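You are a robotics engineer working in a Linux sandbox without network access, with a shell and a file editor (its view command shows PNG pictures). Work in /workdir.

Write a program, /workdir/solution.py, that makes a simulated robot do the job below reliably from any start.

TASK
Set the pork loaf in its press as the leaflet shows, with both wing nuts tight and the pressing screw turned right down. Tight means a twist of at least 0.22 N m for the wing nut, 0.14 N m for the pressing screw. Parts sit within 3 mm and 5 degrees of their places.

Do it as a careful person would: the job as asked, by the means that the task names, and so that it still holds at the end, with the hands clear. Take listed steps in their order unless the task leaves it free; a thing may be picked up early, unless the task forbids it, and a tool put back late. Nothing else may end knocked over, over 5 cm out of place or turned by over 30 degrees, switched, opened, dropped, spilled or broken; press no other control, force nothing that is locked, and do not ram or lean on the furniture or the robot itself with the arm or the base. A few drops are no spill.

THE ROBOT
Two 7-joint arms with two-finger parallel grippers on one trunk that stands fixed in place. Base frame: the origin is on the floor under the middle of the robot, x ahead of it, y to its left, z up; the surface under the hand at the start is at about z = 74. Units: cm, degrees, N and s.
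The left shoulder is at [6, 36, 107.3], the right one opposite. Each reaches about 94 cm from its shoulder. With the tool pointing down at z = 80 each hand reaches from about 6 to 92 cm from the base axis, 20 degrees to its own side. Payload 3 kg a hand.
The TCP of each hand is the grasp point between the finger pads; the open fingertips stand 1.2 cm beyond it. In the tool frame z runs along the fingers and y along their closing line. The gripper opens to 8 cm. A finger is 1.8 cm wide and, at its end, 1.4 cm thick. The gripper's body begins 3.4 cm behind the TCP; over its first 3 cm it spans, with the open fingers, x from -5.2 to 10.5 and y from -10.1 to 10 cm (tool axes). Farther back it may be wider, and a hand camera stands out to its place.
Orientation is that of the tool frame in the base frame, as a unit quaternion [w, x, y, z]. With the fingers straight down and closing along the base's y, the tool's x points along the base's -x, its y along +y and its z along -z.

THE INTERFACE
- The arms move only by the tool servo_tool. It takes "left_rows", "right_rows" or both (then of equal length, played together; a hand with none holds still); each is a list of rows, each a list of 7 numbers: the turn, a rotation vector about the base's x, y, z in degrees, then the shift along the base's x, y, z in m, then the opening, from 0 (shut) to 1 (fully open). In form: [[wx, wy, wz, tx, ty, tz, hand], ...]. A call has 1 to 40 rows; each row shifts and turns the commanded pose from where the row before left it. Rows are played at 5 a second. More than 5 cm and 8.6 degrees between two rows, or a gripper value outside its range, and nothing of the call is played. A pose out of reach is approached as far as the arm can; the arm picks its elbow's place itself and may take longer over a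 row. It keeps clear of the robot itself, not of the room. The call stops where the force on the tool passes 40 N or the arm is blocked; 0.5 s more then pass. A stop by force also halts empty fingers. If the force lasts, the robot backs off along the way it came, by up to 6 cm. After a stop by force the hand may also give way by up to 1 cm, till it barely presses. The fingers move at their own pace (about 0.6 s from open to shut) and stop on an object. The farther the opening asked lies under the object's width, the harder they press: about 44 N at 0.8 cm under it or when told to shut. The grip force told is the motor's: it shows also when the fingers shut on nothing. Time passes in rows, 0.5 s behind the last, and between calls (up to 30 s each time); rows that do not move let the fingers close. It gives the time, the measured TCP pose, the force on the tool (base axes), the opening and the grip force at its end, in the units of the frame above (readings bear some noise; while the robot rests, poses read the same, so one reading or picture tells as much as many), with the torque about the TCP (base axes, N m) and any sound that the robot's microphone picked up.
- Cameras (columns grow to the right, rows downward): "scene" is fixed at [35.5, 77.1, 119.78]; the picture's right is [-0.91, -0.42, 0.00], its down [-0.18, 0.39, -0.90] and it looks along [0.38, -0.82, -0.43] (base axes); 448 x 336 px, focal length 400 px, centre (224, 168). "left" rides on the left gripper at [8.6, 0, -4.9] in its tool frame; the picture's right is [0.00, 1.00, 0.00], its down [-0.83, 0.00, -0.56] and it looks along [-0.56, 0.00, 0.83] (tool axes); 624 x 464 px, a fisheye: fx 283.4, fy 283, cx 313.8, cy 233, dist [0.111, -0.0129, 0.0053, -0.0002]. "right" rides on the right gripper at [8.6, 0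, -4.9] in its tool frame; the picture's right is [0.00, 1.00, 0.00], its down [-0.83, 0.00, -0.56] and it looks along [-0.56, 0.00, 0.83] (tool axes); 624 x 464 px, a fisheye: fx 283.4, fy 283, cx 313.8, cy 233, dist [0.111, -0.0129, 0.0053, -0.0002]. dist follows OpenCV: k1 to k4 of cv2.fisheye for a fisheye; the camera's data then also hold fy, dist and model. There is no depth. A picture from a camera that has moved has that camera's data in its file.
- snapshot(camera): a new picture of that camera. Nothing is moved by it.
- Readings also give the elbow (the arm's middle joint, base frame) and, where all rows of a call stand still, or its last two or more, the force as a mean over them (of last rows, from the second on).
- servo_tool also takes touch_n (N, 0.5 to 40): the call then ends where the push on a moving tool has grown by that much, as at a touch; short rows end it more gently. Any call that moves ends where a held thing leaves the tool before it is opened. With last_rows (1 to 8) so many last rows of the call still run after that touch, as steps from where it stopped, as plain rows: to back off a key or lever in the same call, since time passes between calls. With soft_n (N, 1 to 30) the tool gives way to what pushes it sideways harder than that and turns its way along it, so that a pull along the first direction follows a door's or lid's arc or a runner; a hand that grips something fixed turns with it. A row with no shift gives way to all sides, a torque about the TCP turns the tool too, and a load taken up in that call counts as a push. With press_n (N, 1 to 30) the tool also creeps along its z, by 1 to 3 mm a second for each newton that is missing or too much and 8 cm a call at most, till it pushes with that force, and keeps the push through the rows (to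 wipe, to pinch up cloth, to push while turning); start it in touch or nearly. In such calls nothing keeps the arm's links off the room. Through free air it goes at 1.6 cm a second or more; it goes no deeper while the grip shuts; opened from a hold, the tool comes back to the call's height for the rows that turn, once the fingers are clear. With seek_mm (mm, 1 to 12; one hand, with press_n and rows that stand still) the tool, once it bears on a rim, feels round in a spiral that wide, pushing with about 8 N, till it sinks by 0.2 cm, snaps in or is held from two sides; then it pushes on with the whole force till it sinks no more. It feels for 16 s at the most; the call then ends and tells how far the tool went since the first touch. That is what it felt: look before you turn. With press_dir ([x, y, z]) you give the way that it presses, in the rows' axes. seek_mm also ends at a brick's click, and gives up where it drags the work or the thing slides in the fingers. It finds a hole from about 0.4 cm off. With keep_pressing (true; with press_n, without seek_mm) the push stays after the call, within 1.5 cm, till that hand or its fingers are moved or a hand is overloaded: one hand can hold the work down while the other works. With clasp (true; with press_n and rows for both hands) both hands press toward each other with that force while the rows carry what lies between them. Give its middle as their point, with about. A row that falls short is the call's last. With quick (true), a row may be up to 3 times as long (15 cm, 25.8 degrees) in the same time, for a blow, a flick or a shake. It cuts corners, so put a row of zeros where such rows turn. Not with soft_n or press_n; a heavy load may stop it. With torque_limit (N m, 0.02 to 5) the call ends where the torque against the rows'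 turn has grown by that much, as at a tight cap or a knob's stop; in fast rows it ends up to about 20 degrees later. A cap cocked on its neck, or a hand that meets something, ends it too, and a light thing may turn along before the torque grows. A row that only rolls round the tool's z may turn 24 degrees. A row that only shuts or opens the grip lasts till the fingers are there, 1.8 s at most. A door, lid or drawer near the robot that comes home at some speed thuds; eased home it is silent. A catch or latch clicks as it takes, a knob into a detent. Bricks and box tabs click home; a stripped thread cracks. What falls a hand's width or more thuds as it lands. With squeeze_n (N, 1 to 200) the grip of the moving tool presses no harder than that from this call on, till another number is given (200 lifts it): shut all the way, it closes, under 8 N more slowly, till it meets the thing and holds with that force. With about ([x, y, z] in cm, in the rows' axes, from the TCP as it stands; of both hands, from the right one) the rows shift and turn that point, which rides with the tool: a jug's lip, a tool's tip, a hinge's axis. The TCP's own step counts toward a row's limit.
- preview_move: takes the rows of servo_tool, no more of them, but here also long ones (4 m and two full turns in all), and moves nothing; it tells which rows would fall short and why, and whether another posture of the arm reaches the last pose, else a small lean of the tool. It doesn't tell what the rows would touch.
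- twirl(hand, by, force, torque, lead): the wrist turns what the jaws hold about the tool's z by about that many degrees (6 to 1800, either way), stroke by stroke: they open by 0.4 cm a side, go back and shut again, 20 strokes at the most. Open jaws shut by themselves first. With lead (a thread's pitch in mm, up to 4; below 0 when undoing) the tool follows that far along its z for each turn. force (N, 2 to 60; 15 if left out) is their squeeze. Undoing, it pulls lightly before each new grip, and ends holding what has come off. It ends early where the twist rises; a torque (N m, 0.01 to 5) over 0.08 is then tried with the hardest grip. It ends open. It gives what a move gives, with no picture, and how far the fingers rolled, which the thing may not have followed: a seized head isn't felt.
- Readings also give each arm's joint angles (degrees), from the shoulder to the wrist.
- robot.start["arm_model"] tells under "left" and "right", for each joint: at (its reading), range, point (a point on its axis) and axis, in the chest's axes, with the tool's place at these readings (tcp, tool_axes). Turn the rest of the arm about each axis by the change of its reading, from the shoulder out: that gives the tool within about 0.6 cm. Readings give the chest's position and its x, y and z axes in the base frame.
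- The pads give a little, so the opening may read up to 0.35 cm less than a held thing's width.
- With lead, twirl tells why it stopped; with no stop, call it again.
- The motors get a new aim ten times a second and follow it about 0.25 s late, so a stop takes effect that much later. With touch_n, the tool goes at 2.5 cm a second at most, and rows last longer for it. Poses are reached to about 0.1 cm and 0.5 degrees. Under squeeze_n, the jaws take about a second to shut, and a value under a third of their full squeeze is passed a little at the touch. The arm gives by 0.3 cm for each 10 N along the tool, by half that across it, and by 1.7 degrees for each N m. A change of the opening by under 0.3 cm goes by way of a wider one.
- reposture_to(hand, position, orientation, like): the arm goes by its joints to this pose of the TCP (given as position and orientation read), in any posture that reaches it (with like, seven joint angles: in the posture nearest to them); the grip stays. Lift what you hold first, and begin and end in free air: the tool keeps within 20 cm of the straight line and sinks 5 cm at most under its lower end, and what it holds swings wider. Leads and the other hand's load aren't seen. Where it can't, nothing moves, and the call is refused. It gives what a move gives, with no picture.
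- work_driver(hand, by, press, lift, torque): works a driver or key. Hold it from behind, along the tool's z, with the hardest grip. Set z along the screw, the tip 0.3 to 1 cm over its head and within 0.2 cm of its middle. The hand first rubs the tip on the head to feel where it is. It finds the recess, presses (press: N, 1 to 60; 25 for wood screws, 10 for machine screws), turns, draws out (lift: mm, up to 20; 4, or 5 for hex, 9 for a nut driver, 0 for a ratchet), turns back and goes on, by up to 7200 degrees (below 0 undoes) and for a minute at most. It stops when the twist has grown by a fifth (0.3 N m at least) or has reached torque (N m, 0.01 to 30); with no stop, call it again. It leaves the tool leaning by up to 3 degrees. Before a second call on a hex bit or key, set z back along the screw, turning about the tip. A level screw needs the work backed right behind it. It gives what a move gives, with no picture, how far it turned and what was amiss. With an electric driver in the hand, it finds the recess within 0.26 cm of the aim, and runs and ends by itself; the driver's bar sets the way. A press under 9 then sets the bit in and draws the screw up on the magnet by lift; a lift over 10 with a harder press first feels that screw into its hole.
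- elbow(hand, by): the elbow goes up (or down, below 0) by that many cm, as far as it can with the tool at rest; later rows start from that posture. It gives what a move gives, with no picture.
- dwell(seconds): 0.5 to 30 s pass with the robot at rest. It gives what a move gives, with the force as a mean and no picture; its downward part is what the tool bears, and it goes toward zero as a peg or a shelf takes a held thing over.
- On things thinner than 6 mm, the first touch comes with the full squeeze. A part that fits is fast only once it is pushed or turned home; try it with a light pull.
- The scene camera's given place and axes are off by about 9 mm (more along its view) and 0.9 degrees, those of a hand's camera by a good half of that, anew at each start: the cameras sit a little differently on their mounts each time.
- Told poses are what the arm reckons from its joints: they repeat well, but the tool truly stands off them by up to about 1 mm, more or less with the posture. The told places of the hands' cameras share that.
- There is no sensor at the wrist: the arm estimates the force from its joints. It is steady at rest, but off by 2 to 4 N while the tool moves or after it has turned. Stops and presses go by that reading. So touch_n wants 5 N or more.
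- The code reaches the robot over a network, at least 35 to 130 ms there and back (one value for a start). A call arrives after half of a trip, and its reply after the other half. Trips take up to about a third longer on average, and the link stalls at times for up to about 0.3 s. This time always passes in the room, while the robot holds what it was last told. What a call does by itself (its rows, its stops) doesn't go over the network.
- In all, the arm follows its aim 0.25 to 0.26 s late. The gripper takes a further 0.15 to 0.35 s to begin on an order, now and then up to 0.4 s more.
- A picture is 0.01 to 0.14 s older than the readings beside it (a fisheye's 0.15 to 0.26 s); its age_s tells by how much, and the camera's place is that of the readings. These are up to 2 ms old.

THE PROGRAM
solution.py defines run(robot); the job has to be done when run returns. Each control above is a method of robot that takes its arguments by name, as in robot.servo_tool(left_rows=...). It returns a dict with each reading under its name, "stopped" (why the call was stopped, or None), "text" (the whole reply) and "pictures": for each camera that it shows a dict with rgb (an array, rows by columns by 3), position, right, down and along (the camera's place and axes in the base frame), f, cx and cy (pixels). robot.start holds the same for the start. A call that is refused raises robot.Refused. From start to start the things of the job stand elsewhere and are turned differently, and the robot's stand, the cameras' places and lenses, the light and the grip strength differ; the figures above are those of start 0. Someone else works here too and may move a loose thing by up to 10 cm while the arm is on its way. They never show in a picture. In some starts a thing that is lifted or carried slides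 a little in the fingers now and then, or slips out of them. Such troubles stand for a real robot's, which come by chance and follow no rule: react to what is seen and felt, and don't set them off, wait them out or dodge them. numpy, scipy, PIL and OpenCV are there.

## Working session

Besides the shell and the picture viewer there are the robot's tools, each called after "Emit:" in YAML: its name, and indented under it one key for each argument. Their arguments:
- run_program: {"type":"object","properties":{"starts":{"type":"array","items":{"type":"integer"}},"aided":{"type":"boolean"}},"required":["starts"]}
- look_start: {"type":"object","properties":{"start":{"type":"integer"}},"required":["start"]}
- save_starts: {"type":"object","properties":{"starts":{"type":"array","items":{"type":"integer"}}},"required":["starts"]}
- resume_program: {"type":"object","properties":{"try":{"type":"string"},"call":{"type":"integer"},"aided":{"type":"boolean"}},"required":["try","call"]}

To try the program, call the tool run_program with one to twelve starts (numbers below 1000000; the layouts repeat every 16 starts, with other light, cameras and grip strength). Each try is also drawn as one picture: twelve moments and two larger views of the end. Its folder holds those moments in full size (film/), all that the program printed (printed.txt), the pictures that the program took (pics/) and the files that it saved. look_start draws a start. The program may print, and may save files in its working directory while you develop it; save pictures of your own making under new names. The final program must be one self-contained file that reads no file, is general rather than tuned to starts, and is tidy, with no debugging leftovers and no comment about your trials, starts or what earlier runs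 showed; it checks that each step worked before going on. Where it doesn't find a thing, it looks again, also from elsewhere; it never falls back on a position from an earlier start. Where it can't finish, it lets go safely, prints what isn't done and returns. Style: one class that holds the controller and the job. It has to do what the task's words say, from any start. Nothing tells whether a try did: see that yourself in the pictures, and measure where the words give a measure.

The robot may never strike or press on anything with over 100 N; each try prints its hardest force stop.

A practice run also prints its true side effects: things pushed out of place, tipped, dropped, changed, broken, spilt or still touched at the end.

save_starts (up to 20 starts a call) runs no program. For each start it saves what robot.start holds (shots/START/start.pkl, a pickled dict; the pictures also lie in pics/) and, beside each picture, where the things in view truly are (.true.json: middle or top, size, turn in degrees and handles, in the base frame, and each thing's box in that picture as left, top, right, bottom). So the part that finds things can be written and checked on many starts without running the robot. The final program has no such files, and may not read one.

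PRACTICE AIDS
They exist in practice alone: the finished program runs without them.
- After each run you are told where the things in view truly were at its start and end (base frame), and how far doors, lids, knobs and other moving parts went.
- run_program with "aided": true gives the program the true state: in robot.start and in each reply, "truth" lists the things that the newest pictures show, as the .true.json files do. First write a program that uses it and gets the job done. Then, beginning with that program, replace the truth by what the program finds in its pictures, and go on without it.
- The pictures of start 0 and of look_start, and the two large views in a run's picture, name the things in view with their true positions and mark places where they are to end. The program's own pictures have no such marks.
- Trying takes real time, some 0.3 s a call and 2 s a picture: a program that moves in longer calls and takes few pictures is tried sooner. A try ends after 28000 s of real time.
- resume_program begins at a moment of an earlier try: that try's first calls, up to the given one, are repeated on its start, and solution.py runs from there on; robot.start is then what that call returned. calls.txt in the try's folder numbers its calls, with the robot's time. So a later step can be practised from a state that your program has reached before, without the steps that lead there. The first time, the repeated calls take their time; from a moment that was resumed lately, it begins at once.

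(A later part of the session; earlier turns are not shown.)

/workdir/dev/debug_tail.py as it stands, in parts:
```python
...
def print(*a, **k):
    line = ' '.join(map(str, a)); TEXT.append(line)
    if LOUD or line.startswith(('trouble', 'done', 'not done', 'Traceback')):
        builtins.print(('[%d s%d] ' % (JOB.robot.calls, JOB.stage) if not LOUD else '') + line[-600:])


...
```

```bash
cd /workdir && cmp solution.py solution_044.py && python3 -c "import ast;ast.parse(open('solution.py').read());print('ok')" && wc -l solution.py
```

```text
ok
2119 solution.py
```

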